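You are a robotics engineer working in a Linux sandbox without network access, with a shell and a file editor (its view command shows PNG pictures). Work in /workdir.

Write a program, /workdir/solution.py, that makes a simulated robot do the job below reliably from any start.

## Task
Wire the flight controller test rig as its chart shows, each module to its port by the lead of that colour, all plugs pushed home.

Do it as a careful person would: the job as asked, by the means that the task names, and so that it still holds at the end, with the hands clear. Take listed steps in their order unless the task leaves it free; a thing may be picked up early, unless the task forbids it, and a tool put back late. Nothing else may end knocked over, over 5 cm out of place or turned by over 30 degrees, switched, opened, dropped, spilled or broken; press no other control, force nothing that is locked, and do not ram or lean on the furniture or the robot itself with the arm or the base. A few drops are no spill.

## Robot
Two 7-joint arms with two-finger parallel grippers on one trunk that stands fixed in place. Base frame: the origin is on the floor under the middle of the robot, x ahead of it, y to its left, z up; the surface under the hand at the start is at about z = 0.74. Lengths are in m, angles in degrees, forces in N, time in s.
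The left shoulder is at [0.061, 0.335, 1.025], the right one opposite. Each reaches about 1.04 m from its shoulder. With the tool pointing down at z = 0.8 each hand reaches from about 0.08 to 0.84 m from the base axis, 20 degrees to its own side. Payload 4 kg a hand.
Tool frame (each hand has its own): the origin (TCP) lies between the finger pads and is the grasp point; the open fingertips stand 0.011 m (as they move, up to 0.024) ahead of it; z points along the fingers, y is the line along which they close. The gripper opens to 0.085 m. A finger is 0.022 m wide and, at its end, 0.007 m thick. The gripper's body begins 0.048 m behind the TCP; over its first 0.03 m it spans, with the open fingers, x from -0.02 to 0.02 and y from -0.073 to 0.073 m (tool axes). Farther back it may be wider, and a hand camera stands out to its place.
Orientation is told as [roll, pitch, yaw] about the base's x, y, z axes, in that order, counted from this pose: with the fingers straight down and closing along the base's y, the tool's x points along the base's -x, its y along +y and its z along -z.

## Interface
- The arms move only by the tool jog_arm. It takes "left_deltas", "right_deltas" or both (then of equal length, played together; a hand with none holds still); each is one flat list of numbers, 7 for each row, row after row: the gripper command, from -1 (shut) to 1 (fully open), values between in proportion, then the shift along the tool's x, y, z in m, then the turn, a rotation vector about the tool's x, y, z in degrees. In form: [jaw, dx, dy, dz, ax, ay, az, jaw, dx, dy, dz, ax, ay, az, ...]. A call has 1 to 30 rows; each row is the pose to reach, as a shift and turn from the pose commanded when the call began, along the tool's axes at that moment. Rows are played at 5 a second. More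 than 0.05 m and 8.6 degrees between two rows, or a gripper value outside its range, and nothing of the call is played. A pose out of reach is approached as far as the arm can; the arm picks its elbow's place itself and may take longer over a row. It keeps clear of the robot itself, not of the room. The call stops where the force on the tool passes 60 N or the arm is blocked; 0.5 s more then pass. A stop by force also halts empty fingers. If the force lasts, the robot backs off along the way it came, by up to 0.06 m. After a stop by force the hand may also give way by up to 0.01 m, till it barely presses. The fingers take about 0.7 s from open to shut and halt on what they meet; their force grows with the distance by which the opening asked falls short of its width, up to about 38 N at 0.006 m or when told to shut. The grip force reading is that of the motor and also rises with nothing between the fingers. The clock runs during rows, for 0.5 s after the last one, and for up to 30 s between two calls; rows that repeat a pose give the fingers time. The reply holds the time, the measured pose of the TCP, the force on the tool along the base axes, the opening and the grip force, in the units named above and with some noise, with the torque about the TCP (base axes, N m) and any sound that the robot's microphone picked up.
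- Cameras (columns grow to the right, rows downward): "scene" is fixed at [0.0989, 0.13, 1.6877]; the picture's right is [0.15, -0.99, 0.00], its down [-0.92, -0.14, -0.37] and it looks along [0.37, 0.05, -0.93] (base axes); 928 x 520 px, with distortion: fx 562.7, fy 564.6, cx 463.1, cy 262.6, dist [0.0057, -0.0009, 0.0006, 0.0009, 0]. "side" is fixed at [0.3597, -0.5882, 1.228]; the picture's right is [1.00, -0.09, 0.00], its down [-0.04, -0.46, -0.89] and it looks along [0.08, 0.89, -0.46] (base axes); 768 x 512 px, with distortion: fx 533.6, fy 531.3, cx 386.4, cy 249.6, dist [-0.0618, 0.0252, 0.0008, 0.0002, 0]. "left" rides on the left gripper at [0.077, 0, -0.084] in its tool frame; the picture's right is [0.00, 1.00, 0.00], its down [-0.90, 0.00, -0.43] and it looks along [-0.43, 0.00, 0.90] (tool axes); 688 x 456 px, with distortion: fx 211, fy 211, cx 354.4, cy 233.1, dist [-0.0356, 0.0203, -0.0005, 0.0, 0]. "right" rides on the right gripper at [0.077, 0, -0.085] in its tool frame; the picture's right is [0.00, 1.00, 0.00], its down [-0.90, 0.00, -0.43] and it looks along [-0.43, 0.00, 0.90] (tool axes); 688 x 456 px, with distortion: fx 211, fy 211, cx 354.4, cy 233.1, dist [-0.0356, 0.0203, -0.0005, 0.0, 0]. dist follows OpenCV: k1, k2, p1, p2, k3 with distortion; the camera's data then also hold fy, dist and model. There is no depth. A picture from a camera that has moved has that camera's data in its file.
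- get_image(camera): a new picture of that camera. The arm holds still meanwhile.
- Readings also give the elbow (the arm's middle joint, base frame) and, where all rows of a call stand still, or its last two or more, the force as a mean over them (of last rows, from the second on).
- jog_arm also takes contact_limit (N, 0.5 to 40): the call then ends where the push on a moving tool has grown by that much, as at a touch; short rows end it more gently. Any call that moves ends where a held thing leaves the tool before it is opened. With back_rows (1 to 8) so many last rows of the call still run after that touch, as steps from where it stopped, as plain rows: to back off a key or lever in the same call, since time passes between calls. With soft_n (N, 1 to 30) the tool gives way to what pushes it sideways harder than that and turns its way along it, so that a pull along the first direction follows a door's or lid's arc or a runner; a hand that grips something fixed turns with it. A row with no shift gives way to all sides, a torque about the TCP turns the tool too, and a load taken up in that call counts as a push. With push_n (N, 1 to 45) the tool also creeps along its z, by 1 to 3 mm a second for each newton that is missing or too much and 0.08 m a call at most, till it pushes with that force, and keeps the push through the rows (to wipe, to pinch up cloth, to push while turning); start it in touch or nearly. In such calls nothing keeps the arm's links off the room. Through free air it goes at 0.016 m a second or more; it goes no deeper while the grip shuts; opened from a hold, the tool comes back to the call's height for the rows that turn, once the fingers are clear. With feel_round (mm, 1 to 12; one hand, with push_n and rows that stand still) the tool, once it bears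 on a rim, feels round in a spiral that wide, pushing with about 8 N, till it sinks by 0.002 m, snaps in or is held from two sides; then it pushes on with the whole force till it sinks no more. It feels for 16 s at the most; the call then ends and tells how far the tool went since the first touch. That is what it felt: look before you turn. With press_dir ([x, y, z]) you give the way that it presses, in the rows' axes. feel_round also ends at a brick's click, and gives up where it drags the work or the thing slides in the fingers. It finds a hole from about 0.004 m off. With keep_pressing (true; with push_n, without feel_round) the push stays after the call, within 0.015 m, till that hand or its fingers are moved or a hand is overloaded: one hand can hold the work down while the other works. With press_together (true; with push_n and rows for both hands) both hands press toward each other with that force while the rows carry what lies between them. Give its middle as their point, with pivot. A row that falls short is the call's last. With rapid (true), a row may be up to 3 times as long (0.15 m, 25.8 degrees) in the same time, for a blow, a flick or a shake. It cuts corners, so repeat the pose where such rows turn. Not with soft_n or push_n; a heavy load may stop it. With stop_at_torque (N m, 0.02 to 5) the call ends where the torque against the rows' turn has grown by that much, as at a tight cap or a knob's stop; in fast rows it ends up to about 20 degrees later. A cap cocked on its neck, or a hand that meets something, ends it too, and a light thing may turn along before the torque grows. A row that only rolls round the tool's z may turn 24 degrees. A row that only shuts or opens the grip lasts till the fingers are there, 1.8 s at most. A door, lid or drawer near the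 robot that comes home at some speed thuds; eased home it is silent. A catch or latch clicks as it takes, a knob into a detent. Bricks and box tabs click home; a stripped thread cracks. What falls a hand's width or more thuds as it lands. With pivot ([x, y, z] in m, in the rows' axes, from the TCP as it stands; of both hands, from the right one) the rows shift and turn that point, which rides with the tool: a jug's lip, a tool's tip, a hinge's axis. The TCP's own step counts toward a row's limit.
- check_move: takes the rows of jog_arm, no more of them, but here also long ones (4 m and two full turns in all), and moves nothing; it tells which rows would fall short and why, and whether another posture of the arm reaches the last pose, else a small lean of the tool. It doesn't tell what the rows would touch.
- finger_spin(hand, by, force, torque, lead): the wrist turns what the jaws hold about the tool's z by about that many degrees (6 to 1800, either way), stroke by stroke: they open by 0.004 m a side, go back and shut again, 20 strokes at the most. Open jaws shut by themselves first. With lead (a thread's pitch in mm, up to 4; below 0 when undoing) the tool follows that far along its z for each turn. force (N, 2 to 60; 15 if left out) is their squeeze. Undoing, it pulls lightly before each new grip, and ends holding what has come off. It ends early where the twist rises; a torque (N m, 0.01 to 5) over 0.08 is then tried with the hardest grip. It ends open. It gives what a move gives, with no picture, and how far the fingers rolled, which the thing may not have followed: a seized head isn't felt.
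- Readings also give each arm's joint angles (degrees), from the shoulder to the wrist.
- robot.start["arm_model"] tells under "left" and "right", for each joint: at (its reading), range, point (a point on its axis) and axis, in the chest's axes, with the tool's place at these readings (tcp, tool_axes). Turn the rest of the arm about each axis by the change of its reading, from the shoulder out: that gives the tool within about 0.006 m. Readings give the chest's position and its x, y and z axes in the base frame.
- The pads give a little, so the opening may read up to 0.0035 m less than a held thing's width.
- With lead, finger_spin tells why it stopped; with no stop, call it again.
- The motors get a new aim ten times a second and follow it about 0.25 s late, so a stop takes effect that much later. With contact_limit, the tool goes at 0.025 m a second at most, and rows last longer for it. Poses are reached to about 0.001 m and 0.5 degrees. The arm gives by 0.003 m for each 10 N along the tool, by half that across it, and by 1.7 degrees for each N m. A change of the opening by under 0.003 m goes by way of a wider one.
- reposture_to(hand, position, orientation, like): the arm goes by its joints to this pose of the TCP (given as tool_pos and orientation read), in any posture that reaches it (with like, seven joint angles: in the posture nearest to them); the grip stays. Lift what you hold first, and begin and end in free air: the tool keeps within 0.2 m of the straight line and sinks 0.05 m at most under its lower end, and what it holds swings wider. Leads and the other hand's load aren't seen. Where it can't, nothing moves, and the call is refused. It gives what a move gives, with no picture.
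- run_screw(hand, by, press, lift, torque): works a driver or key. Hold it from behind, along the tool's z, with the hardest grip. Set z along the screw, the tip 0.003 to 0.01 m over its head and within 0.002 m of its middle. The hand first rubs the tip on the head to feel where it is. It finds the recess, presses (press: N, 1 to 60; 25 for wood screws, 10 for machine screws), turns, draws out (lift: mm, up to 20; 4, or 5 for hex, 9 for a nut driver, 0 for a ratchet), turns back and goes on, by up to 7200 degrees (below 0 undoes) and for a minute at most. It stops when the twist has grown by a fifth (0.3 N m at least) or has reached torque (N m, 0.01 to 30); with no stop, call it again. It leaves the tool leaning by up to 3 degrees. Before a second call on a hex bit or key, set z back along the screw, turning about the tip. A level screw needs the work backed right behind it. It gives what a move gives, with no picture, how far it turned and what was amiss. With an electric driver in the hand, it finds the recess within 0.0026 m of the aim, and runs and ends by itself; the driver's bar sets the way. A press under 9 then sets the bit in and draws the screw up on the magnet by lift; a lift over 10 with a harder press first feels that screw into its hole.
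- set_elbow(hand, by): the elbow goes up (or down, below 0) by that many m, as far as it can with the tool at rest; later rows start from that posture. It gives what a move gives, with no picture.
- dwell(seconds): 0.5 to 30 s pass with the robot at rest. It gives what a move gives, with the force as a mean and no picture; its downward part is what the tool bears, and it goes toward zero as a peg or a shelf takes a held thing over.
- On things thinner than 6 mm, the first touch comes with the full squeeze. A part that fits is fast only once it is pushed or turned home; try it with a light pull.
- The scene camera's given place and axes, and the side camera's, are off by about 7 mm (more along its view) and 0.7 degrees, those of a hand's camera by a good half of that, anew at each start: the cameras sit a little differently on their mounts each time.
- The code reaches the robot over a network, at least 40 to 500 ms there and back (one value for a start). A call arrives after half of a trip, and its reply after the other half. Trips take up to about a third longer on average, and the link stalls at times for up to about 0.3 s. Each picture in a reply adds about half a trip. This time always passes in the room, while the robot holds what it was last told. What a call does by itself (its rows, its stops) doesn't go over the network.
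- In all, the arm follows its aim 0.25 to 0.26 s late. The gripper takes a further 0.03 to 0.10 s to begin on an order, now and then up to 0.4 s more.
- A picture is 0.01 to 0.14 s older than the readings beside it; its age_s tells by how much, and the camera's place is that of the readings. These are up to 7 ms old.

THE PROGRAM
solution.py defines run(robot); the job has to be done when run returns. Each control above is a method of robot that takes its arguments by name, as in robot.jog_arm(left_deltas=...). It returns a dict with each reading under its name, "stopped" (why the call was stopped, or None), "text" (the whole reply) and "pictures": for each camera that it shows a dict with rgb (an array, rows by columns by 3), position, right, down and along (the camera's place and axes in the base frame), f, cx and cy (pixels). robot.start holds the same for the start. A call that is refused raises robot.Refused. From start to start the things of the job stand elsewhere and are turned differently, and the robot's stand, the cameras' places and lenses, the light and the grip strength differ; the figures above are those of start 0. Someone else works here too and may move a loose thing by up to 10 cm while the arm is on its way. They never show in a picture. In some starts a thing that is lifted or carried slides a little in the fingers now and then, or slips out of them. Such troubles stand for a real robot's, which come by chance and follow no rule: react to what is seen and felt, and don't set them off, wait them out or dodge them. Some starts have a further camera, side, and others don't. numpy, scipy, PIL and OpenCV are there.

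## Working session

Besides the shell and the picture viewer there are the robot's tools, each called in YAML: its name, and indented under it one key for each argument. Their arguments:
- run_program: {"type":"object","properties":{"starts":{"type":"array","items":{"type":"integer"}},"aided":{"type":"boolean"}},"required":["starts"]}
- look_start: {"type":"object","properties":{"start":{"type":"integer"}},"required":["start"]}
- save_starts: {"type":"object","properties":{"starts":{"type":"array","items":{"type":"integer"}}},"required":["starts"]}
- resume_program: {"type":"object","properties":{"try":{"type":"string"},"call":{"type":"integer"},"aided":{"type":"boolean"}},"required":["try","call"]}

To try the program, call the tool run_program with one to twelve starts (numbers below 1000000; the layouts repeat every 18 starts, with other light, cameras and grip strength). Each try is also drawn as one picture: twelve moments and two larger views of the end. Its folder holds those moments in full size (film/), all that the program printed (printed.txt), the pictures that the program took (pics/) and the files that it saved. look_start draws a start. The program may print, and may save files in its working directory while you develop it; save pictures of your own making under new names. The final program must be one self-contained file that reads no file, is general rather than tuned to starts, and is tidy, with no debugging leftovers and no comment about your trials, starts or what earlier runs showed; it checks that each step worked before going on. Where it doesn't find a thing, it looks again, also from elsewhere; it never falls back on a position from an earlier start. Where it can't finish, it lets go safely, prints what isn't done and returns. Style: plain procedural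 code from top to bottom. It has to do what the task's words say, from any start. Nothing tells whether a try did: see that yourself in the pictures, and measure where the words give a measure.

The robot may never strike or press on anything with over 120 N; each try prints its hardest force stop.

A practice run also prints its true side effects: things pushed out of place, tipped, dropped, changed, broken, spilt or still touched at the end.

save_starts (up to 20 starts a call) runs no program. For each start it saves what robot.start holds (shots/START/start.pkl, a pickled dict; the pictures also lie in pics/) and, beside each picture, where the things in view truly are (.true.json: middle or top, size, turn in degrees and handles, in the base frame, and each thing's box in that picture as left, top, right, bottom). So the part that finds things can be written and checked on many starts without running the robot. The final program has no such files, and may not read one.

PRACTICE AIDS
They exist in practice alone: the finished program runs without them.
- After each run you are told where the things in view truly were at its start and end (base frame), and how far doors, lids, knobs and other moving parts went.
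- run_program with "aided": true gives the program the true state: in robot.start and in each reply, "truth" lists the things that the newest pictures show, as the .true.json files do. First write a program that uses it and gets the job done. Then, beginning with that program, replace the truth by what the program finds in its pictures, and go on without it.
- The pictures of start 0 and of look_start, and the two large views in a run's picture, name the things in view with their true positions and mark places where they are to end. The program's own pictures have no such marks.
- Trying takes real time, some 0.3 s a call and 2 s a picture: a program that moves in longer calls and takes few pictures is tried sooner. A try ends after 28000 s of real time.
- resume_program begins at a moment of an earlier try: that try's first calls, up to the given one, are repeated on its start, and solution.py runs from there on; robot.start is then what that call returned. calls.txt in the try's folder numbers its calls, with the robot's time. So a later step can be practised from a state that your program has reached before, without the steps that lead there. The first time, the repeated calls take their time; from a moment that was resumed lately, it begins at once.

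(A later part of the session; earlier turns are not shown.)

```bash
cd /workdir && ls && cat build.sh && wc -l src/*.py && cat src/a_head.py src/b_camera.py src/c_rig.py
```

```text
build.sh
dev_base.py
dv.py
geo.py
kin.py
lg.py
lg.sh
old
pics
runs
shots
show.py
solution.py
src
start0
t1.py
t10.py
t11.py
t12.py
t13.py
t14.py
t15.py
t16.py
t2.py
t3.py
t4.py
t5.py
t6.py
t7.py
t8.py
t9.py
tmp
#!/bin/bash
cd /workdir
if [ "$1" = final ]; then cat src/[a-w]_*.py src/x_run.py > solution.py; else cat src/[a-w]_*.py src/${1:-x_run}.py src/z_dev.py > solution.py; fi
python3 -c "import ast;ast.parse(open('solution.py').read())" && wc -l solution.py
   50 src/a_head.py
   60 src/b_camera.py
  100 src/c_rig.py
   79 src/d_motion.py
   56 src/e_survey.py
  147 src/f_plugs.py
   56 src/g_grip.py
  137 src/h_plan.py
  114 src/i_handle.py
   20 src/x_collect.py
   24 src/x_run.py
   37 src/z_dev.py
  880 total
"""Wires the flight controller test rig: each module to its port by the lead that the chart names."""
import cv2
import numpy as np
from scipy.optimize import least_squares
from scipy.spatial.transform import Rotation

# The chart: lead colour -> (module, port).
CHART = {"green": ("COMPASS", "C"), "yellow": ("RECEIVER", "A"), "white": ("CAMERA", "E"),
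         "blue": ("VIDEO", "B"), "orange": ("MOTORS", "F"), "red": ("POWER", "D")}
ORDER = ("red", "orange", "green", "white", "yellow", "blue")

# The rig's frame: origin on the table under the middle of its face, x into it, y to the left, z up.
SOCKETS = {"COMPASS": (0.245, "usb"), "RECEIVER": (0.195, "jack"), "CAMERA": (0.145, "jack"),
           "A": (0.095, "jack"), "B": (0.057, "usb"), "C": (0.019, "usb"),
           "D": (-0.019, "barrel"), "E": (-0.057, "jack"), "F": (-0.095, "barrel"),
           "VIDEO": (-0.145, "usb"), "MOTORS": (-0.195, "barrel"), "POWER": (-0.245, "barrel")}
SOCKET_HEIGHT = 0.036
SOCKET_MOUTH = {"usb": (0.0102, 0.0043), "jack": (0.0051, 0.0051), "barrel": (0.0071, 0.0071)}
RIG_HEIGHT, RIG_DEPTH, RIG_HALF = 0.074, 0.05, 0.266
TABLE_Z = 0.74

MAT = (-0.292, -0.309, 0.335)  # its front, right and left edges
TABLE = (-0.298, -0.395)  # the front edge, and where the next workplace begins on the right
WALL = 0.34

# A plug's body: half its length, width and height. Hues are taken against the grey of the mat.
BODY = np.array([0.014, 0.007, 0.0065])
TIP = {"usb": 0.007, "barrel": 0.009, "jack": 0.014}
HUES = {"red": (-25, 13), "orange": (13, 37), "yellow": (37, 80), "green": (100, 165), "blue": (195, 250)}

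WORST_MISFIT = 0.3
# A lead lies in a V with legs this long, and drags its other plug along once the two are this far apart.
LEG, TAUT = 0.178, 0.29

FULL_OPENING, GRIP_OPENING = 0.085, 0.024
FINGER_LENGTH, FINGER_HALF = 0.0242, 0.011
# The hand's outline by distance behind the fingertips: how far it stands out ahead, to the camera's side and sideways.
OUTLINE = np.array([[0.0, 0.011, 0.011, 0.020], [0.03, 0.011, 0.011, 0.022], [0.045, 0.018, 0.018, 0.042],
                    [0.08, 0.02, 0.02, 0.062], [0.085, 0.02, 0.11, 0.067], [0.11, 0.04, 0.11, 0.067],
                    [0.13, 0.045, 0.11, 0.05], [0.35, 0.06, 0.11, 0.06]])
SHOULDER, WRIST_LENGTH = np.array([0.061, 0.335]), 0.31
# Joint angles that turn the left wrist over, high above the table and with the elbow away from the wall.
POSTURES = [[50, 0, 15, 85, 0, 90], [75, 12, 55, 84, 45, 30], [82, 20, 80, 85, 115, -45], [82, 28, 90, 103, 151, -79]]
WORKING_ROLL = 14.0

DOWN = np.diag([-1.0, 1.0, -1.0])
UP = np.array([0.0, 0.0, 1.0])
CORNERS = np.array([[x, y, z] for x in (-1, 1) for y in (-1, 1) for z in (-1, 1)], float)


# ---------------------------------------------------------------- geometry and cameras

def attitude(roll, pitch, yaw):
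    """The tool's axes (columns) for an orientation as the robot tells it."""
    return Rotation.from_euler("xyz", [roll, pitch, yaw], degrees=True).as_matrix() @ DOWN


def turn_z(angle):
    return Rotation.from_euler("z", angle, degrees=True).as_matrix()


def wrap(angle):
    return (np.asarray(angle) + 180.0) % 360.0 - 180.0


def make_view(picture, mount=np.zeros(6)):
    """A picture with its camera's place and axes, corrected by the mount's shift and turn."""
    axes = np.array([picture["right"], picture["down"], picture["along"]], float).T
    return {"rgb": picture["rgb"], "origin": np.array(picture["position"], float) + axes @ mount[:3],
            "axes": axes @ Rotation.from_rotvec(mount[3:]).as_matrix(),
            "f": np.array([picture["f"], picture.get("fy", picture["f"])], float),
            "c": np.array([picture["cx"], picture["cy"]], float),
            "dist": np.array(picture.get("dist", np.zeros(5)), float)}


def project(view, points):
    """Pixels of points in the base frame; those far outside the lens's field go far off the picture."""
    cam = (np.asarray(points, float) - view["origin"]) @ view["axes"]
    depth = np.maximum(cam[..., 2], 1e-6)
    x, y = cam[..., 0] / depth, cam[..., 1] / depth
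    k1, k2, p1, p2, k3 = view["dist"]
    r2 = x * x + y * y
    gain = 1 + r2 * (k1 + r2 * (k2 + r2 * k3))
    flat = np.stack([x * gain + 2 * p1 * x * y + p2 * (r2 + 2 * x * x),
                     y * gain + p1 * (r2 + 2 * y * y) + 2 * p2 * x * y], -1)
    return np.where((r2 < 4.5)[..., None], flat * view["f"] + view["c"], -1000.0)


def sample(image, pixels):
    """Picture values at a two-dimensional array of pixels, zero outside the picture."""
    pixels = pixels.astype(np.float32)
    return cv2.remap(image, pixels[..., 0], pixels[..., 1], cv2.INTER_LINEAR)


def plane_grid(centre, col_axis, row_axis, half_cols, half_rows, step):
    """Points of a rectangular patch about a centre, as rows by columns by 3."""
    cols = np.arange(-round(half_cols / step), round(half_cols / step) + 1) * step
    rows = np.arange(-round(half_rows / step), round(half_rows / step) + 1) * step
    return centre + cols[None, :, None] * np.asarray(col_axis) + rows[:, None, None] * np.asarray(row_axis)


def from_rig(rig, points):
    """Base frame from the rig's frame; rig is x, y, z and yaw."""
    return np.asarray(points, float) @ turn_z(rig[3]).T + rig[:3]


def to_rig(rig, points):
    return (np.asarray(points, float) - rig[:3]) @ turn_z(rig[3])


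# ---------------------------------------------------------------- finding the rig

def rig_features(rgb):
    """Blueness, greenness and brightness, which tell the rig's parts from the mat."""
    r, g, b = np.moveaxis(rgb.astype(np.float32), -1, 0)
    total = r + g + b + 30
    return np.dstack([2 * (b - r) / total, 3 * (g - (r + b) / 2) / total, total / 700])


def rig_template(step):
    """The rig's top with a margin of mat, rows along the rig's x and columns along its y."""
    grid = plane_grid(np.zeros(3), [0, 1, 0], [1, 0, 0], RIG_HALF + 0.01, RIG_DEPTH / 2, step)
    x, y = np.abs(grid[..., 0]), np.abs(grid[..., 1])
    picture = np.full(grid.shape, (95, 100, 108), np.uint8)
    picture[y < 0.114] = (50, 80, 150)
    picture[(y < 0.062) & (x < 0.016)] = (40, 115, 70)
    for middle, colour in ((0.145, (175, 175, 172)), (0.195, (120, 165, 125)), (0.245, (175, 175, 172))):
        picture[np.abs(y - middle) < 0.021] = colour
    return rig_features(picture)


def find_rig(view):
    """The rig's rough place from its top in one picture, and how well that matched."""
    step, best = 0.003, (-1.0, None)
    template = rig_template(step)
    for yaw in np.arange(-21.0, 21.1, 1.5):
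        axes = turn_z(yaw)
        grid = plane_grid(np.array([0.6, 0.15, TABLE_Z + RIG_HEIGHT]), axes[:, 1], axes[:, 0], 0.7, 0.33, step)
        flat = rig_features(sample(view["rgb"], project(view, grid)))
        _, score, _, (col, row) = cv2.minMaxLoc(cv2.matchTemplate(flat, template, cv2.TM_CCOEFF_NORMED))
        if score > best[0]:
            middle = grid[row + template.shape[0] // 2, col + template.shape[1] // 2] - axes[:, 0] * RIG_DEPTH / 2
            best = (score, np.array([middle[0], middle[1], TABLE_Z, yaw]))
    return best


def socket_point(rig, name):
    return from_rig(rig, [0.0, SOCKETS[name][0], SOCKET_HEIGHT])


def find_socket(view, rig, name, reach):
    """The pixel of a socket's dark mouth within reach of where it is expected, or None."""
    step, axes, kind = 0.00025, turn_z(rig[3]), SOCKETS[name][1]
    width, height = SOCKET_MOUTH[kind]
    centre = socket_point(rig, name)
    corners = project(view, centre + np.array([np.zeros(3), axes[:, 1] * 0.001, UP * 0.001]))
    per_mm = np.linalg.svd(corners[1:] - corners[0], compute_uv=False)[1]
    if per_mm < 0.45:
        return None
    local = plane_grid(np.zeros(3), [0, 1, 0], [0, 0, 1], width / 2 + 0.0035, height / 2 + 0.0035, step)
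    across, upward = np.abs(local[..., 1]) / (width / 2), np.abs(local[..., 2]) / (height / 2)
    mouth = np.maximum(across, upward) < 1 if kind == "usb" else np.hypot(across, upward) < 1
    template = cv2.GaussianBlur(1 - mouth.astype(np.float32), (0, 0), 0.0005 / per_mm / step)
    grid = plane_grid(centre, axes[:, 1], UP, width / 2 + 0.0035 + reach, height / 2 + 0.0035 + reach, step)
    patch = sample(view["rgb"][..., 1].astype(np.float32), project(view, grid))
    match = cv2.matchTemplate(patch, template, cv2.TM_CCOEFF_NORMED)
    _, score, _, (col, row) = cv2.minMaxLoc(match)
    if score < 0.85 or not (0 < row < match.shape[0] - 1 and 0 < col < match.shape[1] - 1):
        return None
    window = np.s_[row:row + template.shape[0], col:col + template.shape[1]]
    rim = np.median(patch[window][template > 0.95])
    if rim < 25:
        return None
    near = cv2.dilate(mouth.astype(np.uint8), np.ones((13, 13), np.uint8))
    dark = np.clip((0.85 - patch[window] / rim) / 0.3, 0, 1) * near
    if dark.sum() < 0.4 * mouth.sum():
        return None
    return project(view, np.tensordot(dark, grid[window], 2) / dark.sum())


def fit_rig(pictures, rig, mount):
    """Fits the rig's place and the camera's mount to the sockets seen in pictures from several sides.

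    Returns both, the number of sockets that agree, and their mean miss in pixels."""
    state, miss = np.r_[rig, mount], np.array([9.0])
    for reach, scale in ((0.012, 2.0), (0.006, 0.5), (0.003, 0.2)):
        seen = []
        for picture in pictures:
            view = make_view(picture, state[4:])
            found = {name: find_socket(view, state[:4], name, reach) for name in SOCKETS}
            found = {name: pixel for name, pixel in found.items() if pixel is not None}
            if found:
                points = [[0.0, SOCKETS[name][0], SOCKET_HEIGHT] for name in found]
                seen.append((picture, np.array(points), np.array(list(found.values()))))
        if not seen:
            return rig, mount, 0, 9.0

        def misfit(s):
            parts = [project(make_view(picture, s[4:]), from_rig(s[:4], points)) - pixels
                     for picture, points, pixels in seen]
            return np.r_[np.vstack(parts).ravel(), s[4:7] * 30, s[7:] * 15, (s[2] - TABLE_Z) * 30]

        units = np.r_[[0.001] * 3, 0.2, [0.001] * 3, [0.005] * 3]
        state = least_squares(misfit, state, x_scale=units, loss="soft_l1", f_scale=scale).x
        fit = least_squares(misfit, state, x_scale=units, loss="cauchy", f_scale=scale)
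        state, miss = fit.x, np.linalg.norm(fit.fun[:-7].reshape(-1, 2), axis=1)
    good = miss < 0.7
    return state[:4], state[4:], int(good.sum()), float(miss[good].mean()) if good.any() else 9.0
```

```bash
cd /workdir && cat src/d_motion.py src/e_survey.py
```

```text
# ---------------------------------------------------------------- moving the hands

def hand_axes(yaw, tilt=0.0, lean=0.0):
    """The tool's axes with the fingers pointing ahead by tilt and to the left by lean, turned about the vertical by yaw."""
    return attitude(lean, -tilt, yaw)


def pose(job, hand="left"):
    reading = job["reading"]
    return np.array(reading[hand + "_tool_pos"], float), attitude(*reading[hand + "_orientation"])


def jog(job, rows, hand="left", **options):
    """Plays rows of shift and turn with the hand's present opening. Returns why it stopped, or None."""
    jaw = float(np.clip(2 * job["opening"][hand] / FULL_OPENING - 1, -1, 1))
    flat = [float(value) for row in rows for value in (jaw, *row)]
    job["reading"] = job["robot"].jog_arm(**{hand + "_deltas": flat}, **options)
    job["heard"] += [line for line in job["reading"]["text"].splitlines() if line.startswith("heard")]
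    return job["reading"]["stopped"]


def travel(job, goals, step=0.035, rest=1, hand="left", **options):
    """Takes the hand through goals, each a place and axes, in straight lines. Returns whether it got there."""
    origin, frame = place, axes = pose(job, hand)
    path = []
    for goal, goal_axes in goals:
        turn = Rotation.from_matrix(axes.T @ goal_axes).as_rotvec(degrees=True)
        count = int(max(1, np.ceil(np.linalg.norm(goal - place) / step), np.ceil(np.linalg.norm(turn) / 7.5)))
        for part in np.arange(1, count + 1) / count:
            path.append((place + (goal - place) * part,
                         axes @ Rotation.from_rotvec(turn * part, degrees=True).as_matrix()))
        place, axes = goal, goal_axes
    path += path[-1:] * rest
    for first in range(0, len(path), 30):
        piece = path[first:first + 30]
        rows = [[*(frame.T @ (place - origin)), *Rotation.from_matrix(frame.T @ axes).as_rotvec(degrees=True)]
                for place, axes in piece]
        stopped = jog(job, rows, hand, **options)
        origin, frame = piece[-1]
        place, axes = pose(job, hand)
        if stopped or np.linalg.norm(place - origin) > 0.008 or Rotation.from_matrix(axes.T @ frame).magnitude() > 0.06:
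            return False
    return True


def settle(job, place, axes, within=0.0005, tries=3):
    """Corrects what the left hand is still off from a pose. Returns the distance that is left."""
    for _ in range(tries):
        now, now_axes = pose(job)
        if np.linalg.norm(now - place) < within and Rotation.from_matrix(now_axes.T @ axes).magnitude() < 0.008:
            break
        travel(job, [(place, axes)])
    return float(np.linalg.norm(pose(job)[0] - place))


def set_opening(job, opening):
    """Opens or shuts the left hand where it stands and returns the width reached."""
    job["opening"]["left"] = opening
    jog(job, [np.zeros(6)])
    return job["reading"]["left_grip_width"]


def take_picture(job):
    return job["robot"].get_image(camera="left")["pictures"]["left"]


def take_view(job):
    return make_view(take_picture(job), job["mount"])


def raised(goal, by):
    return goal[0] + by * UP, goal[1]


def above(job, goal, height):
    """A pose, raised if need be to this height of the tool over the table."""
    return raised(goal, max(0.0, job["rig"][2] + height - goal[0][2]))


# ---------------------------------------------------------------- getting ready

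def tool_at(job, joints):
    """The left tool's place and axes at these joint angles."""
    start = job["robot"].start
    model = start["arm_model"]["left"]
    turn, shift = np.eye(3), np.array(start["chest position"], float)
    for at, point, axis, angle in zip(model["at"], np.array(model["point"]), np.array(model["axis"]), joints):
        spin = Rotation.from_rotvec(axis * (angle - at), degrees=True).as_matrix()
        turn, shift = turn @ spin, shift + turn @ (point - spin @ point)
    return turn @ model["tcp"] + shift, turn @ np.array(model["tool_axes"]).T


def take_posture(job, joints):
    place, axes = tool_at(job, joints)
    job["reading"] = job["robot"].reposture_to(
        hand="left", position=place.tolist(), like=[float(angle) for angle in joints],
        orientation=Rotation.from_matrix(axes @ DOWN).as_euler("xyz", degrees=True).tolist())
    return not job["reading"]["stopped"]


def make_room(job):
    """Parks the right hand and brings the left arm into a posture in which its wrist can turn far both ways."""
    place = pose(job, "right")[0]
    parked = travel(job, [(np.array([0.38, place[1], 1.1]), hand_axes(0)), (np.array([0.35, -0.47, 1.1]), hand_axes(20))],
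                    step=0.045, hand="right")
    rolls = np.linspace(job["reading"]["left_joint angles"][6], WORKING_ROLL, len(POSTURES) + 1)[1:]
    return parked and all(take_posture(job, [*joints, roll]) for joints, roll in zip(POSTURES, rolls))


def rig_pose(job, ahead, left, height, yaw=0.0, tilt=0.0):
    """A pose of the hand told in the rig's frame."""
    return from_rig(job["rig"], [ahead, left, height]), hand_axes(job["rig"][3] + yaw, tilt)


def measure_rig(job):
    """Finds the rig from above, then measures it and the hand camera's mount on its sockets from nearby."""
    for left in (0.2, 0.05, 0.3):
        travel(job, [(np.array([0.40, left, 1.02]), hand_axes(0))])
        score, job["rig"] = find_rig(take_view(job))
        if score > 0.45:
            break
    else:
        return False
    pictures = []
    for looks in ([(-0.10, 0.0, 0.09, 0, 20)],
                  [(-0.065, 0.16, 0.07, 25, 5), (-0.06, 0.08, 0.07, -30, 15), (-0.06, -0.06, 0.07, 35, 25),
                   (-0.06, -0.19, 0.07, 0, 15), (-0.065, -0.17, 0.07, -30, 5)]):
        for look in looks:
            travel(job, [rig_pose(job, *look)], rest=3)
            pictures.append(take_picture(job))
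        job["rig"], job["mount"], count, miss = fit_rig(pictures, job["rig"], job["mount"])
        print("rig", job["rig"].round(4), "mount", job["mount"].round(4), count, miss)
    return count >= 15 and miss < 0.35
```

```bash
cd /workdir && cat src/f_plugs.py src/g_grip.py
```

```text
# ---------------------------------------------------------------- finding the leads

def ramp(value, low, high):
    return np.clip((value - low) / (high - low), 0, 1)


def mat_colour(job, view):
    grid = plane_grid(np.array([-0.15, 0.0, 0.0]), [0, 1, 0], [1, 0, 0], 0.3, 0.13, 0.004)
    colours = sample(view["rgb"], project(view, from_rig(job["rig"], grid))).reshape(-1, 3).astype(np.float32)
    level = colours.sum(1)
    return np.maximum(np.median(colours[level >= 0.6 * np.percentile(level, 95)], axis=0), 1)


def colour_masks(rgb, grey):
    """How surely each pixel has each lead's hue, how surely it has none, and its brightness against the mat's."""
    r, g, b = np.moveaxis(rgb.astype(np.float32) / grey, -1, 0)
    warm, leafy, total = r - (g + b) / 2, 0.866 * (g - b), r + g + b
    hue = (np.degrees(np.arctan2(leafy, warm)) + 60) % 360 - 60
    strength = ramp(np.hypot(warm, leafy) / (total + 0.15), 0.07, 0.2)
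    return {colour: strength * ((hue >= low) & (hue < high)) for colour, (low, high) in HUES.items()}, 1 - strength, total / 3


def flatten(job, view, centre, half, step):
    """A part of a picture laid flat at the height of a lying plug's axis, with a mask for each lead, in the rig's frame."""
    grid = plane_grid(np.array([*centre, BODY[2]]), [0, 1, 0], [1, 0, 0], half[1], half[0], step)
    eye = to_rig(job["rig"], view["origin"])
    rgb = sample(view["rgb"], project(view, from_rig(job["rig"], grid)))
    masks, plain, level = colour_masks(rgb, mat_colour(job, view))
    floor = eye + (grid - eye) * eye[2] / (eye[2] - BODY[2])
    known = (rgb.max(-1) > 0) & (grid[..., 0] < -0.003) & (floor[..., 0] > TABLE[0]) & (floor[..., 1] > TABLE[1])
    for name in job["wired"]:
        corners = CORNERS * BODY + [-BODY[0], SOCKETS[name][0], SOCKET_HEIGHT]
        known &= outside_of(corners, eye, grid[..., :2].reshape(-1, 2)).reshape(known.shape) > 0.003
    on_mat = known & (floor[..., 0] > MAT[0] + 0.003) & (floor[..., 1] > MAT[1] + 0.003) & (floor[..., 1] < MAT[2] - 0.003)
    bare = (on_mat & (plain > 0.9) & (level > 0.3)).astype(np.float32)
    weight = bare
    for _ in range(3):
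        spread = (0, 0), 0.009 / step
        ground = (cv2.GaussianBlur(level * weight, *spread) + 1e-4) / (cv2.GaussianBlur(weight, *spread) + 1e-4)
        weight = bare * (level < 1.08 * ground)
    masks["white"] = ramp(level / ground, 1.12, 1.36) * plain ** 3 * on_mat
    return {"xy": grid[..., :2], "eye": eye, "step": step, "known": known, "on_mat": on_mat,
            "masks": {colour: (mask * known).astype(np.float32) for colour, mask in masks.items()}}


def other_masks(sheet, colour):
    return np.max([mask for other, mask in sheet["masks"].items() if other != colour], axis=0)


def in_plug_frame(plug, xy):
    """Distances of points along and across a plug; plug is x, y and heading of its body's middle."""
    local = (xy - plug[:2]) @ turn_z(plug[2])[:2, :2]
    return local[..., 0], local[..., 1]


def outside_of(corners, eye, xy):
    """How far points lie outside the outline that a convex solid casts on the flattened picture."""
    flat = eye[:2] + (corners[:, :2] - eye[:2]) * ((eye[2] - BODY[2]) / (eye[2] - corners[:, 2:]))
    hull = flat[cv2.convexHull((flat * 1000).astype(np.float32), returnPoints=False)[:, 0]]
    edges = np.roll(hull, -1, axis=0) - hull
    normals = edges[:, ::-1] * [1, -1] / (np.linalg.norm(edges, axis=1, keepdims=True) + 1e-9)
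    return (normals @ xy.T - (normals * hull).sum(1)[:, None]).max(0)


def plug_misfit(state, eye, xy, mask, hidden, blur):
    """Where a colour mask differs from a lying plug; state is the plug and by how much the mask is swollen."""
    corners = (CORNERS * BODY) @ turn_z(state[2]).T + [state[0], state[1], BODY[2]]
    along, across = in_plug_frame(state, xy)
    back = -BODY[0] - along
    body = outside_of(corners, eye, xy) - state[3]
    top = outside_of(corners[CORNERS[:, 2] > 0], eye, xy) - state[3]
    tail = np.maximum(np.abs(across) - np.interp(back, [0, 0.009, 0.011], [0.0032, 0.0024, 0.0012]), np.abs(back - 0.007) - 0.011)
    wedge = np.maximum(np.abs(across) - np.interp(back, [0, 0.009, 0.02], [0.004, 0.004, 0.007]), -back)
    least = ramp(-np.minimum(top, tail), -blur, blur)
    whole = ramp(-np.minimum(body, tail), -blur, blur)
    most = ramp(-np.minimum(body, wedge), -blur, blur)
    missing = 0.7 * np.maximum(least - mask, 0) + 0.3 * np.maximum(whole - mask, 0)
    return missing * (1 - 0.6 * hidden) + np.maximum(mask - most, 0) * ramp(-body, -0.009, -0.004)


def fit_plug(sheet, colour, centre, headings):
    """The plug that best explains a colour mask near a place, and the share of its area that disagrees."""
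    near = (np.linalg.norm(sheet["xy"] - centre, axis=-1) < 0.031) & sheet["on_mat" if colour == "white" else "known"]
    if near.sum() * sheet["step"] ** 2 < 0.001:
        return np.array([*centre, 0.0]), 9.0
    data = (sheet["eye"], sheet["xy"][near], sheet["masks"][colour][near], other_masks(sheet, colour)[near], 1.5 * sheet["step"])
    starts = sorted(([*centre, heading, 0.0] for heading in headings), key=lambda s: (plug_misfit(np.array(s), *data) ** 2).sum())
    units = np.array([0.001, 0.001, 4.0, 0.0005])
    fits = [least_squares(lambda s, s0=start: np.r_[plug_misfit(s0 + (s - 100) * units, *data), 2 * (s[3] - 100)],
                          np.full(4, 100.0), diff_step=0.001, xtol=1e-5, ftol=1e-3, max_nfev=15) for start in starts[:2]]
    best = int(np.argmin([fit.cost for fit in fits]))
    state = starts[best] + (fits[best].x - 100) * units
    return np.array([state[0], state[1], wrap(state[2])]), 2 * fits[best].cost * sheet["step"] ** 2 / (4 * BODY[0] * BODY[1])


def find_plugs(sheet, colour, count):
    """The plugs of one colour that lie on the table, the surest first, each with its misfit."""
    thick = cv2.GaussianBlur(sheet["masks"][colour], (0, 0), 0.0045 / sheet["step"])
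    found = []
    for _ in range(4):
        peak = np.unravel_index(thick.argmax(), thick.shape)
        if thick[peak] < 0.55 or sum(misfit < 0.15 for _, misfit in found) >= count:
            break
        blob = (np.linalg.norm(sheet["xy"] - sheet["xy"][peak], axis=-1) < 0.016) & (thick > 0.8 * thick[peak])
        plug, misfit = fit_plug(sheet, colour, sheet["xy"][blob].mean(0), np.arange(-180, 180, 20))
        along, across = in_plug_frame(plug, sheet["xy"])
        thick[blob | ((np.abs(along) < 0.021) & (np.abs(across) < 0.011))] = 0
        if all(np.linalg.norm(plug[:2] - other[:2]) > 0.011 for other, _ in found):
            found.append((plug, misfit))
    return [item for item in sorted(found, key=lambda item: item[1])[:count] if item[1] < WORST_MISFIT]


def look_up(sheet, field, xy):
    """The values of a map of the sheet at these places."""
    cells = np.rint((xy - sheet["xy"][0, 0]) / sheet["step"]).astype(int)
    return field[np.clip(cells[..., 0], 0, field.shape[0] - 1), np.clip(cells[..., 1], 0, field.shape[1] - 1)]


def draw(sheet, outlines):
    """A map of the sheet that marks what lies within these outlines."""
    marked = np.zeros(sheet["known"].shape, np.uint8)
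    for outline in outlines:
        cells = np.rint((np.array(outline) - sheet["xy"][0, 0]) / sheet["step"]).astype(np.int32)
        cv2.fillPoly(marked, [np.ascontiguousarray(cells[:, ::-1])], 1)
    return marked > 0


def distance_to(sheet, marked):
    return np.minimum(cv2.distanceTransform((~marked).astype(np.uint8), cv2.DIST_L2, 5), 1e4) * sheet["step"]


def plug_outline(plug):
    corners = np.array([[0.014, 0.007], [0.024, 0.0], [0.014, -0.007], [-0.014, -0.007], [-0.028, 0.0], [-0.014, 0.007]])
    return plug[:2] + corners @ turn_z(plug[2])[:2, :2].T


def survey(job):
    """Looks at the mat from above and returns its flattened picture and the loose plugs of each lead, left one first."""
    travel(job, [above(job, pose(job), 0.13), rig_pose(job, -0.135, 0.0, 0.245)], rest=2)
    sheet = flatten(job, take_view(job), (-0.16, -0.03), (0.16, 0.38), 0.001)
    loose = {}
    for colour, names in CHART.items():
        count = len(set(names) - job["wired"])
        loose[colour] = sorted((plug for plug, _ in find_plugs(sheet, colour, count)), key=lambda plug: -plug[1])
    return sheet, loose


# ---------------------------------------------------------------- choosing a grip

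def fixed_things(job):
    """Points on the rig's face, the wall and the plugs that are home, in the base frame."""
    face = plane_grid(np.array([0.0, 0.0, 0.046]), [0, 1, 0], UP, RIG_HALF, 0.03, 0.006)
    wall = plane_grid(np.array([-0.15, WALL, 0.18]), [1, 0, 0], UP, 0.27, 0.18, 0.015)
    plugs = [CORNERS * BODY + [-BODY[0] - back, SOCKETS[name][0], SOCKET_HEIGHT] for name in job["wired"] for back in (0, 0.01)]
    return from_rig(job["rig"], np.vstack([face.reshape(-1, 3), wall.reshape(-1, 3), *plugs]))


def clearance(things, goal):
    """How far the hand, opened for a plug, stays from these points."""
    x, y, z = ((things - goal[0]) @ goal[1]).T
    behind = FINGER_LENGTH - z
    ahead, camera, side = (np.interp(behind, OUTLINE[:, 0], column) for column in OUTLINE.T[1:])
    return np.max([-x - ahead, x - camera, np.abs(y) - side, -behind], axis=0).min()


def reach_margin(goal):
    """How far a pose near the table lies within the ring that the left arm reaches."""
    span = np.linalg.norm((goal[0] - WRIST_LENGTH * goal[1][:, 2])[:2] - SHOULDER)
    return min(span - 0.245, 0.72 - span)


def grip_pose(job, plug, grip):
    """The hand's pose about a lying plug, with the fingertips just over the height of a lying cable."""
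    axes = hand_axes(job["rig"][3] + plug[2] + grip["turn"], grip["tilt"], grip["lean"])
    tips = np.array([*plug[:2], 0.004 + FINGER_HALF * abs(np.sin(np.radians(grip["tilt"])))])
    return from_rig(job["rig"], tips + grip["along"] * turn_z(plug[2])[:, 0]) - FINGER_LENGTH * axes[:, 2], axes


def can_plug_in(grip):
    return grip["turn"] == 0 and -0.008 < grip["along"] < -0.003 and grip["tilt"] > -7


def find_grips(job, sheet, loose, colour, plug):
    """The grips on a lying plug that the arm reaches and that hit nothing fixed, each with a cost for what lies in its way."""
    things, cables = fixed_things(job), other_masks(sheet, colour)
    neighbours = draw(sheet, [plug_outline(other) for other in sum(loose.values(), []) if np.linalg.norm(other[:2] - plug[:2]) > 0.009])
    lengthwise, crosswise = turn_z(plug[2]).T[:2, :2]
    turn = 0 if abs(plug[2]) < 135 else 180
    grips = []
    for along, along_cost in ((-0.0035, 0.0), (-0.007, 0.4), (0.004, 1.0), (-0.014, 1.5), (0.013, 1.5)):
        patch = plane_grid(plug[:2] + along * lengthwise, lengthwise, crosswise, 0.012, 0.021, 0.001)
        cable, block = look_up(sheet, cables, patch), look_up(sheet, neighbours, patch)
        clutter = 12 * ramp(block.sum(), 0, 25) + 3 * ramp(cable.sum(), 10, 90) + 8 * ramp(cable[17:26].sum(), 4, 20)
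        for tilt, lean in ((7, 0), (0, 0), (14, 0), (-6, 0), (21, 0), (-14, 0), (7, 8), (0, 8), (7, -8)):
            grip = {"turn": turn, "along": along, "tilt": tilt, "lean": lean}
            goal = grip_pose(job, plug, grip)
            room, reach = clearance(things, goal), reach_margin(goal)
            if room > 0.002 and reach > 0:
                tight = 2 * ramp(-room, -0.009, -0.002) + 2 * ramp(-reach, -0.025, 0.0)
                grips.append({**grip, "cost": float(clutter + along_cost + tight + 0.03 * abs(tilt - 6) + 0.05 * abs(lean))})
    return grips
```

```bash
cd /workdir && cat src/h_plan.py src/i_handle.py src/x_run.py src/z_dev.py
```

```text
# ---------------------------------------------------------------- planning the next move

def sockets_of(colour):
    """A lead's two sockets, the left one first."""
    return sorted(CHART[colour], key=lambda name: -SOCKETS[name][0])


def homes_of(colour):
    return np.array([[-BODY[0], SOCKETS[name][0]] for name in sockets_of(colour)])


def bend_of(places):
    """Where a lead's bend comes to lie; places are those of its left and its right plug."""
    span = places[..., 0, :] - places[..., 1, :]
    width = np.maximum(np.linalg.norm(span, axis=-1, keepdims=True), 1e-6)
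    return places.mean(-2) + span[..., ::-1] * [-1, 1] / width * np.sqrt(np.maximum(LEG ** 2 - width ** 2 / 4, 0))


def loop_outline(colour):
    """The part of the mat that a lead covers once both its plugs are home."""
    (_, left), (_, right) = homes_of(colour)
    depth, middle = bend_of(homes_of(colour))
    return [(0, left), (-0.06, left), (depth, middle + 0.015), (depth, middle - 0.015), (-0.06, right), (0, right)]


def points_between(start, end, count):
    return start[..., None, :] + (end - start)[..., None, :] * np.linspace(0.1, 1, count)[:, None]


def cost_maps(job, sheet, loose, colour, reserved):
    """What it costs to have a lead's plug lie, stay or be dragged at each place, and its cable lie there.

    The loops of the reserved leads are still to be laid and must not come to lie over this lead."""
    x, y = np.moveaxis(sheet["xy"], -1, 0)
    others = [other for other in CHART if other != colour and loose[other]]
    any_cable = distance_to(sheet, other_masks(sheet, colour) > 0.4)
    loose_cable = distance_to(sheet, sum((sheet["masks"][other] for other in others), 0 * x) > 0.4)
    loose_plug = distance_to(sheet, draw(sheet, [plug_outline(plug) for other in others for plug in loose[other]]))
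    loops = draw(sheet, [loop_outline(other) for other in reserved])
    from_loops = distance_to(sheet, loops) - distance_to(sheet, ~loops)
    span = np.linalg.norm(from_rig(job["rig"], np.dstack([x, y, 0 * x]))[..., :2] - SHOULDER, axis=-1)
    right_end = MAT[1] if colour == "white" else TABLE[1]
    crowded = 5 * ramp(-any_cable, -0.028, -0.008) ** 2 + 8 * ramp(-loose_plug, -0.04, -0.015) ** 2
    awkward = (4 * ramp(x, -0.08, -0.03) + 6 * ramp(y, 0.24, 0.28) + 15 * ramp(-x, 0.235, 0.285)
               + 10 * ramp(right_end - y, -0.045, -0.01) + 10 * ramp(-span, -0.275, -0.215) + 10 * ramp(span, 0.69, 0.76))
    return {"lie": crowded + awkward,
            "stay": 15 * ramp(-from_loops, -0.04, -0.02) + 4 * ramp(-from_loops, -0.09, -0.04) + 60 * np.maximum(-from_loops, 0),
            "drag": 12 * ramp(-loose_cable, -0.03, -0.01) + 2 * ramp(-any_cable, -0.02, -0.005),
            "cable": ((30 if reserved else 12) * ramp(-loose_plug, -0.025, -0.005) + 4 * ramp(-loose_cable, -0.015, -0.005) + 3 * (from_loops < 0)
                      + 10 * ramp(y, WALL - 0.02, WALL + 0.02) + 10 * ramp(x, -0.03, 0.0) + 3 * ramp(right_end - y, 0.0, 0.03))}


def try_moves(sheet, maps, places, home, side, targets, to_socket):
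    """The plugs' places, which of them are home, and the cost, if one plug of a lead is taken to each of the targets."""
    held, partner, anchored = places[..., side, :], places[..., 1 - side, :], home[..., 1 - side]
    apart = np.linalg.norm(partner - targets, axis=-1)
    dragged = np.where(anchored, 0.0, np.maximum(apart - TAUT, 0))
    landing = partner + (targets - partner) * (dragged / np.maximum(apart, 1e-6))[..., None]
    after = np.stack(np.broadcast_arrays(targets, landing)[::1 - 2 * side], -2)
    now_home = np.stack(np.broadcast_arrays(to_socket, anchored)[::1 - 2 * side], -1)
    bend = bend_of(after)
    cable = look_up(sheet, maps["cable"], points_between(after, bend[..., None, :], 9)).mean((-1, -2))
    sweep = look_up(sheet, maps["drag"], points_between(partner, landing, 6)).max(-1) * ramp(dragged, 0, 0.03) + 8 * dragged
    stirred = (look_up(sheet, maps["lie"], landing) + 0.5) * ramp(apart, 0.1, TAUT) * (1 + ramp(dragged, 0, 0.05))
    spot = np.where(to_socket, 0.0, look_up(sheet, maps["lie"], targets))
    crossed = 20 * ramp(after[..., 1, 1] - after[..., 0, 1], -0.045, -0.015)
    pushed = 15 * np.maximum(bend_of(places)[..., 0] - bend[..., 0] - 0.03, 0)
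    cost = 1 + spot + 2 * cable * ~now_home.all(-1) + crossed + pushed + np.where(anchored, 0.0, sweep + stirred) + np.linalg.norm(targets - held, axis=-1)
    return after, now_home, cost + 1000 * (home[..., side] | (anchored & (apart > 0.26)))


def plan_move(job, sheet, loose, colour, reserved):
    """The best next move of a lead, looking two moves ahead: into its sockets, or out of the reserved loops if there are any."""
    names, homes, maps = sockets_of(colour), homes_of(colour), cost_maps(job, sheet, loose, colour, reserved)
    home = np.array([name in job["wired"] for name in names])
    lying = list(loose[colour])
    plugs = [np.array([*place, 0.0]) if is_home else lying.pop(0) for place, is_home in zip(homes, home)]
    places = np.array(plugs)[:, :2]
    spots = plane_grid(np.array([-0.165, -0.06]), [0, 1], [1, 0], 0.31, 0.09, 0.01).reshape(-1, 2)
    spots = spots[look_up(sheet, maps["lie"], spots) < 8]
    to_socket = np.arange(len(spots) + 1) == len(spots)

    def outlook(places, home):
        if reserved:
            return look_up(sheet, maps["stay"], places).sum(-1) + 12 * np.linalg.norm(places[..., 0, :] - places[..., 1, :], axis=-1)
        return np.where(home, 0.0, 5 + np.linalg.norm(places - homes, axis=-1) / 0.03).sum(-1)

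    grips = [[] if is_home else find_grips(job, sheet, loose, colour, plug) for plug, is_home in zip(plugs, home)]
    grip_cost = [min([grip["cost"] for grip in found], default=50.0) + 4 * sum(
        other == colour and np.linalg.norm(place - plug[:2]) < 0.02 for other, place in job["failed"]) for found, plug in zip(grips, plugs)]
    plug_cost = [min([grip["cost"] for grip in found if can_plug_in(grip)], default=50.0)
                 - min([grip["cost"] for grip in found], default=0.0) for found in grips]
    best = None
    for side in (0, 1):
        if not grips[side]:
            continue
        targets, next_targets = (np.vstack([spots, homes[end]]) for end in (side, 1 - side))
        after, now_home, cost = try_moves(sheet, maps, places, home, side, targets, to_socket)
        cost = cost + grip_cost[side] + plug_cost[side] * to_socket
        refuge = int(cost[:-1].argmin())
        cost[:-1] += 1000 * (np.linalg.norm(spots - places[side], axis=-1) < 0.04)
        value = cost + outlook(after, now_home)
        kept = np.union1d(np.argsort(value)[:150], [len(spots)])
        last, last_home, last_cost = try_moves(sheet, maps, after[kept, None], now_home[kept, None], 1 - side, next_targets, to_socket)
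        unmoved = np.linalg.norm(after[kept, 1 - side] - places[1 - side], axis=-1) < 0.02
        last_cost = last_cost + unmoved[:, None] * (grip_cost[1 - side] + plug_cost[1 - side] * to_socket)
        value[kept] = np.minimum(value[kept], cost[kept] + (last_cost + outlook(last, last_home)).min(1))
        choice = int(value.argmin())
        if best is None or value[choice] < best["value"]:
            best = {"colour": colour, "plug": plugs[side], "socket": names[side] if to_socket[choice] else None,
                    "spot": lying_pose(after[refuge if to_socket[choice] else choice], side),
                    "value": float(value[choice]), "gain": float(outlook(places, home) - value[choice]), "after": after[choice]}
    return best


def lying_pose(places, side):
    """The place and heading in which one of a lead's plugs lies at ease."""
    bend = bend_of(places)
    direction = 0.7 * places[side] + 0.3 * places.mean(0) - bend
    return np.array([*places[side], np.clip(np.degrees(np.arctan2(direction[1], direction[0])), -90, 90)])


def choose_move(job, sheet, loose):
    """The next move: loose leads are taken out from where the next lead's loop will lie, then that lead is plugged in."""
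    open_leads = [colour for colour in ORDER if not set(CHART[colour]) <= job["wired"]]
    seen = [colour for colour in open_leads if len(loose[colour]) == len(set(CHART[colour]) - job["wired"])]
    for colour in seen:
        room = distance_to(sheet, draw(sheet, [loop_outline(colour)]))
        moves = [plan_move(job, sheet, loose, other, open_leads[:open_leads.index(other)]) for other in seen[seen.index(colour) + 1:]
                 if look_up(sheet, room, np.array(loose[other])[:, :2]).min() < 0.025]
        moves = [move for move in moves if move and move["gain"] > 1]
        move = min(moves, key=lambda move: move["value"]) if moves else plan_move(job, sheet, loose, colour, [])
        if move:
            return move
    return None


# ---------------------------------------------------------------- handling a plug

def held_pose(job, ahead, left, height, heading=0.0):
    """The hand's pose that puts the held plug's middle level at a place in the rig's frame."""
    axes = hand_axes(job["rig"][3] + heading, job["held"]["tilt"])
    return from_rig(job["rig"], [ahead, left, height]) - axes @ job["held"]["offset"], axes


def best_grip(job, sheet, loose, move, plug):
    """The cheapest grip on a plug with which the arm also reaches the move's end."""
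    def cost(grip):
        end = (-0.02, SOCKETS[move["socket"]][0], 0.06, 0.0) if move["socket"] else (*move["spot"][:2], 0.03, move["spot"][2])
        unfit = move["socket"] is not None and not can_plug_in(grip)
        return grip["cost"] + 5 * ramp(-reach_margin(rig_pose(job, *end, grip["tilt"])), -0.025, 0.01) + 5 * unfit
    return min(find_grips(job, sheet, loose, move["colour"], plug), key=cost, default=None)


def pick_up(job, sheet, loose, move):
    """Looks at a plug from close by, takes it, and returns whether the fingers hold just that plug."""
    colour, plug = move["colour"], move["plug"]
    grip = best_grip(job, sheet, loose, move, plug)
    for _ in range(3):
        hover = raised(grip_pose(job, plug, grip), 0.055)
        if not travel(job, [above(job, pose(job), 0.13), raised(hover, 0.05), hover], rest=2):
            return False
        sheet = flatten(job, take_view(job), plug[:2], (0.06, 0.06), 0.0007)
        seen, misfit = fit_plug(sheet, colour, plug[:2], [plug[2], plug[2] + 180])
        grip = best_grip(job, sheet, loose, move, seen)
        print("hover", seen, round(misfit, 2), grip and [round(v, 3) for v in grip.values()])
        if misfit > WORST_MISFIT or grip is None:
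            return False
        moved, plug = np.linalg.norm(seen[:2] - plug[:2]) > 0.008 or abs(wrap(seen[2] - plug[2])) > 15, seen
        if not moved:
            break
    else:
        return False
    goal = grip_pose(job, plug, grip)
    if not (travel(job, [raised(goal, 0.055), raised(goal, 0.035)], step=0.02, rest=0) and travel(job, [goal], step=0.005, contact_limit=10)):
        print("blocked", pose(job)[0] - goal[0])
        return False
    settle(job, *goal, within=0.001, tries=1)
    width = set_opening(job, 0.0)
    if not 0.012 < width < 0.0158:
        print("width", width)
        set_opening(job, GRIP_OPENING)
        return False
    place, axes = pose(job)
    job["held"] = {**grip, "width": width, "offset": axes.T @ (from_rig(job["rig"], [*plug[:2], BODY[2]]) - place) * [1, 0, 1]}
    return True


def still_held(job):
    return job["reading"]["left_grip_width"] > 0.011


def lay_down(job, spot):
    """Lays the held plug on the mat, coming from its cable's side so that the cable trails behind it."""
    things, hand_heading = fixed_things(job), np.clip(wrap(spot[2] + job["held"]["turn"] * np.sign(-spot[2] - 0.1)), -110, 110)
    for heading in hand_heading * np.linspace(1, 0, 6):
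        goal = held_pose(job, *spot[:2], BODY[2] + 0.0005, heading)
        if clearance(things, goal) > 0.008 and reach_margin(goal) > 0.005:
            break
    behind = goal[0] - 0.025 * turn_z(spot[2])[:, 0], goal[1]
    over = above(job, behind if clearance(things, behind) > 0.008 and reach_margin(behind) > 0.005 else goal, 0.125)
    if travel(job, [above(job, pose(job), 0.125), over, raised(over, -0.04), raised(goal, 0.025)], step=0.025) and still_held(job):
        travel(job, [goal], step=0.005, contact_limit=6)
    elif still_held(job):
        print("fell short", job["reading"]["stopped"], job["reading"]["left_joint angles"])
        travel(job, [raised(pose(job), goal[0][2] - pose(job)[0][2])], step=0.005, contact_limit=6)


def gap_to_home(job):
    place, axes = pose(job)
    return -to_rig(job["rig"], place + axes @ job["held"]["offset"])[0] - BODY[0]


def plug_in(job, socket):
    """Pushes the held plug into a socket, feeling for it if need be. Returns whether it snapped home."""
    left, kind = SOCKETS[socket]
    over = held_pose(job, -0.06, left, SOCKET_HEIGHT + 0.01)
    before = held_pose(job, -BODY[0] - TIP[kind] - 0.005, left, SOCKET_HEIGHT)
    if not travel(job, [above(job, pose(job), 0.125), above(job, over, 0.125), over], step=0.025, rest=2) or not still_held(job):
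        print("carry", job["reading"]["stopped"], job["reading"]["left_joint angles"])
        return False
    take_picture(job)
    for feel in (False, True):
        travel(job, [before], step=0.01)
        settle(job, *before)
        count = len(job["heard"])
        if feel:
            inward = pose(job)[1].T @ turn_z(job["rig"][3])[:, 0]
            jog(job, [np.zeros(6)] * 3, push_n=18, feel_round=5, press_dir=inward.tolist())
        else:
            travel(job, [held_pose(job, -BODY[0] + 0.013, left, SOCKET_HEIGHT)], step=0.0025, rest=2, contact_limit=18)
        print("push", socket, job["held"]["width"], round(gap_to_home(job), 4), job["heard"][count:])
        if any("snap" in line for line in job["heard"][count:]):
            return True
    travel(job, [before, over], step=0.01)
    return False


def make_move(job, sheet, loose, move):
    """Takes a plug to its socket or to a spot on the mat, and leaves the hand open and raised."""
    if not pick_up(job, sheet, loose, move):
        job["failed"].append((move["colour"], move["plug"][:2]))
    elif move["socket"] and can_plug_in(job["held"]) and plug_in(job, move["socket"]):
        job["wired"].add(move["socket"])
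    elif still_held(job):
        lay_down(job, move["spot"])
    if job["held"]:
        set_opening(job, GRIP_OPENING)
        job["held"] = None


def run(robot):
    job = {"robot": robot, "reading": robot.start, "opening": {"left": FULL_OPENING, "right": FULL_OPENING},
           "heard": [], "mount": np.zeros(6), "rig": None, "held": None, "wired": set(), "failed": []}
    make_room(job)
    measure_rig(job)
    job["opening"]["left"] = GRIP_OPENING
    idle = 0
    for _ in range(36):
        sheet, loose = survey(job)
        print("state", set(job["wired"]), list(job["failed"]), loose)
        if len(job["wired"]) == len(SOCKETS) or idle > 1:
            break
        move = choose_move(job, sheet, loose)
        print("move", move)
        idle = 0 if move else idle + 1
        if move:
            make_move(job, sheet, loose, move)
    for left in (0.21, 0.07, -0.07, -0.21):
        travel(job, [rig_pose(job, 0.0, left, 0.14)], rest=2)
        take_picture(job)
    travel(job, [rig_pose(job, -0.135, 0.0, 0.3)])
    print("END", len(job["wired"]), [h for h in job["heard"] if "snap" not in h], len(job["failed"]))


import pickle as _pickle, time as _time, traceback as _tb
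_LOG = []
class _Proxy:
    def __init__(self, robot):
        self._r = robot; self.start = robot.start; self.Refused = robot.Refused; self.n = 0
    def __getattr__(self, name):
        f = getattr(self._r, name)
        def call(**kw):
            self.n += 1
            try:
                r = f(**kw)
            except Exception as e:
                _LOG.append((self.n, name, kw, {'refused': str(e)})); print('REFUSED', name, str(e)[:300]); raise
            e = dict(r)
            if e.get('pictures'):
                e['pictures'] = {c: {k: (cv2.imencode('.png', v, [cv2.IMWRITE_PNG_COMPRESSION, 1])[1] if k == 'rgb' else v) for k, v in p.items()} for c, p in e['pictures'].items()}
            _LOG.append((self.n, name, kw, e))
            if r.get('truth'): self.truth = r['truth']
            return r
        return call
_run = run
_print = print
def print(*a, **k):
    _LOG.append((_P[0].n, 'print', a, None)); 
    if a and isinstance(a[0], str) and a[0] == 'END': _print('[%d]' % _P[0].n, *a, **k)
_P = [None]
def run(robot):
    _P[0] = _Proxy(robot); t = _time.time()
    np.set_printoptions(precision=4, suppress=True, linewidth=200)
    try:
        _run(_P[0])
    except Exception:
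        _print(_tb.format_exc())
    finally:
        _pickle.dump(_LOG, open('log.pkl', 'wb')); _print('real time', round(_time.time() - t))
```

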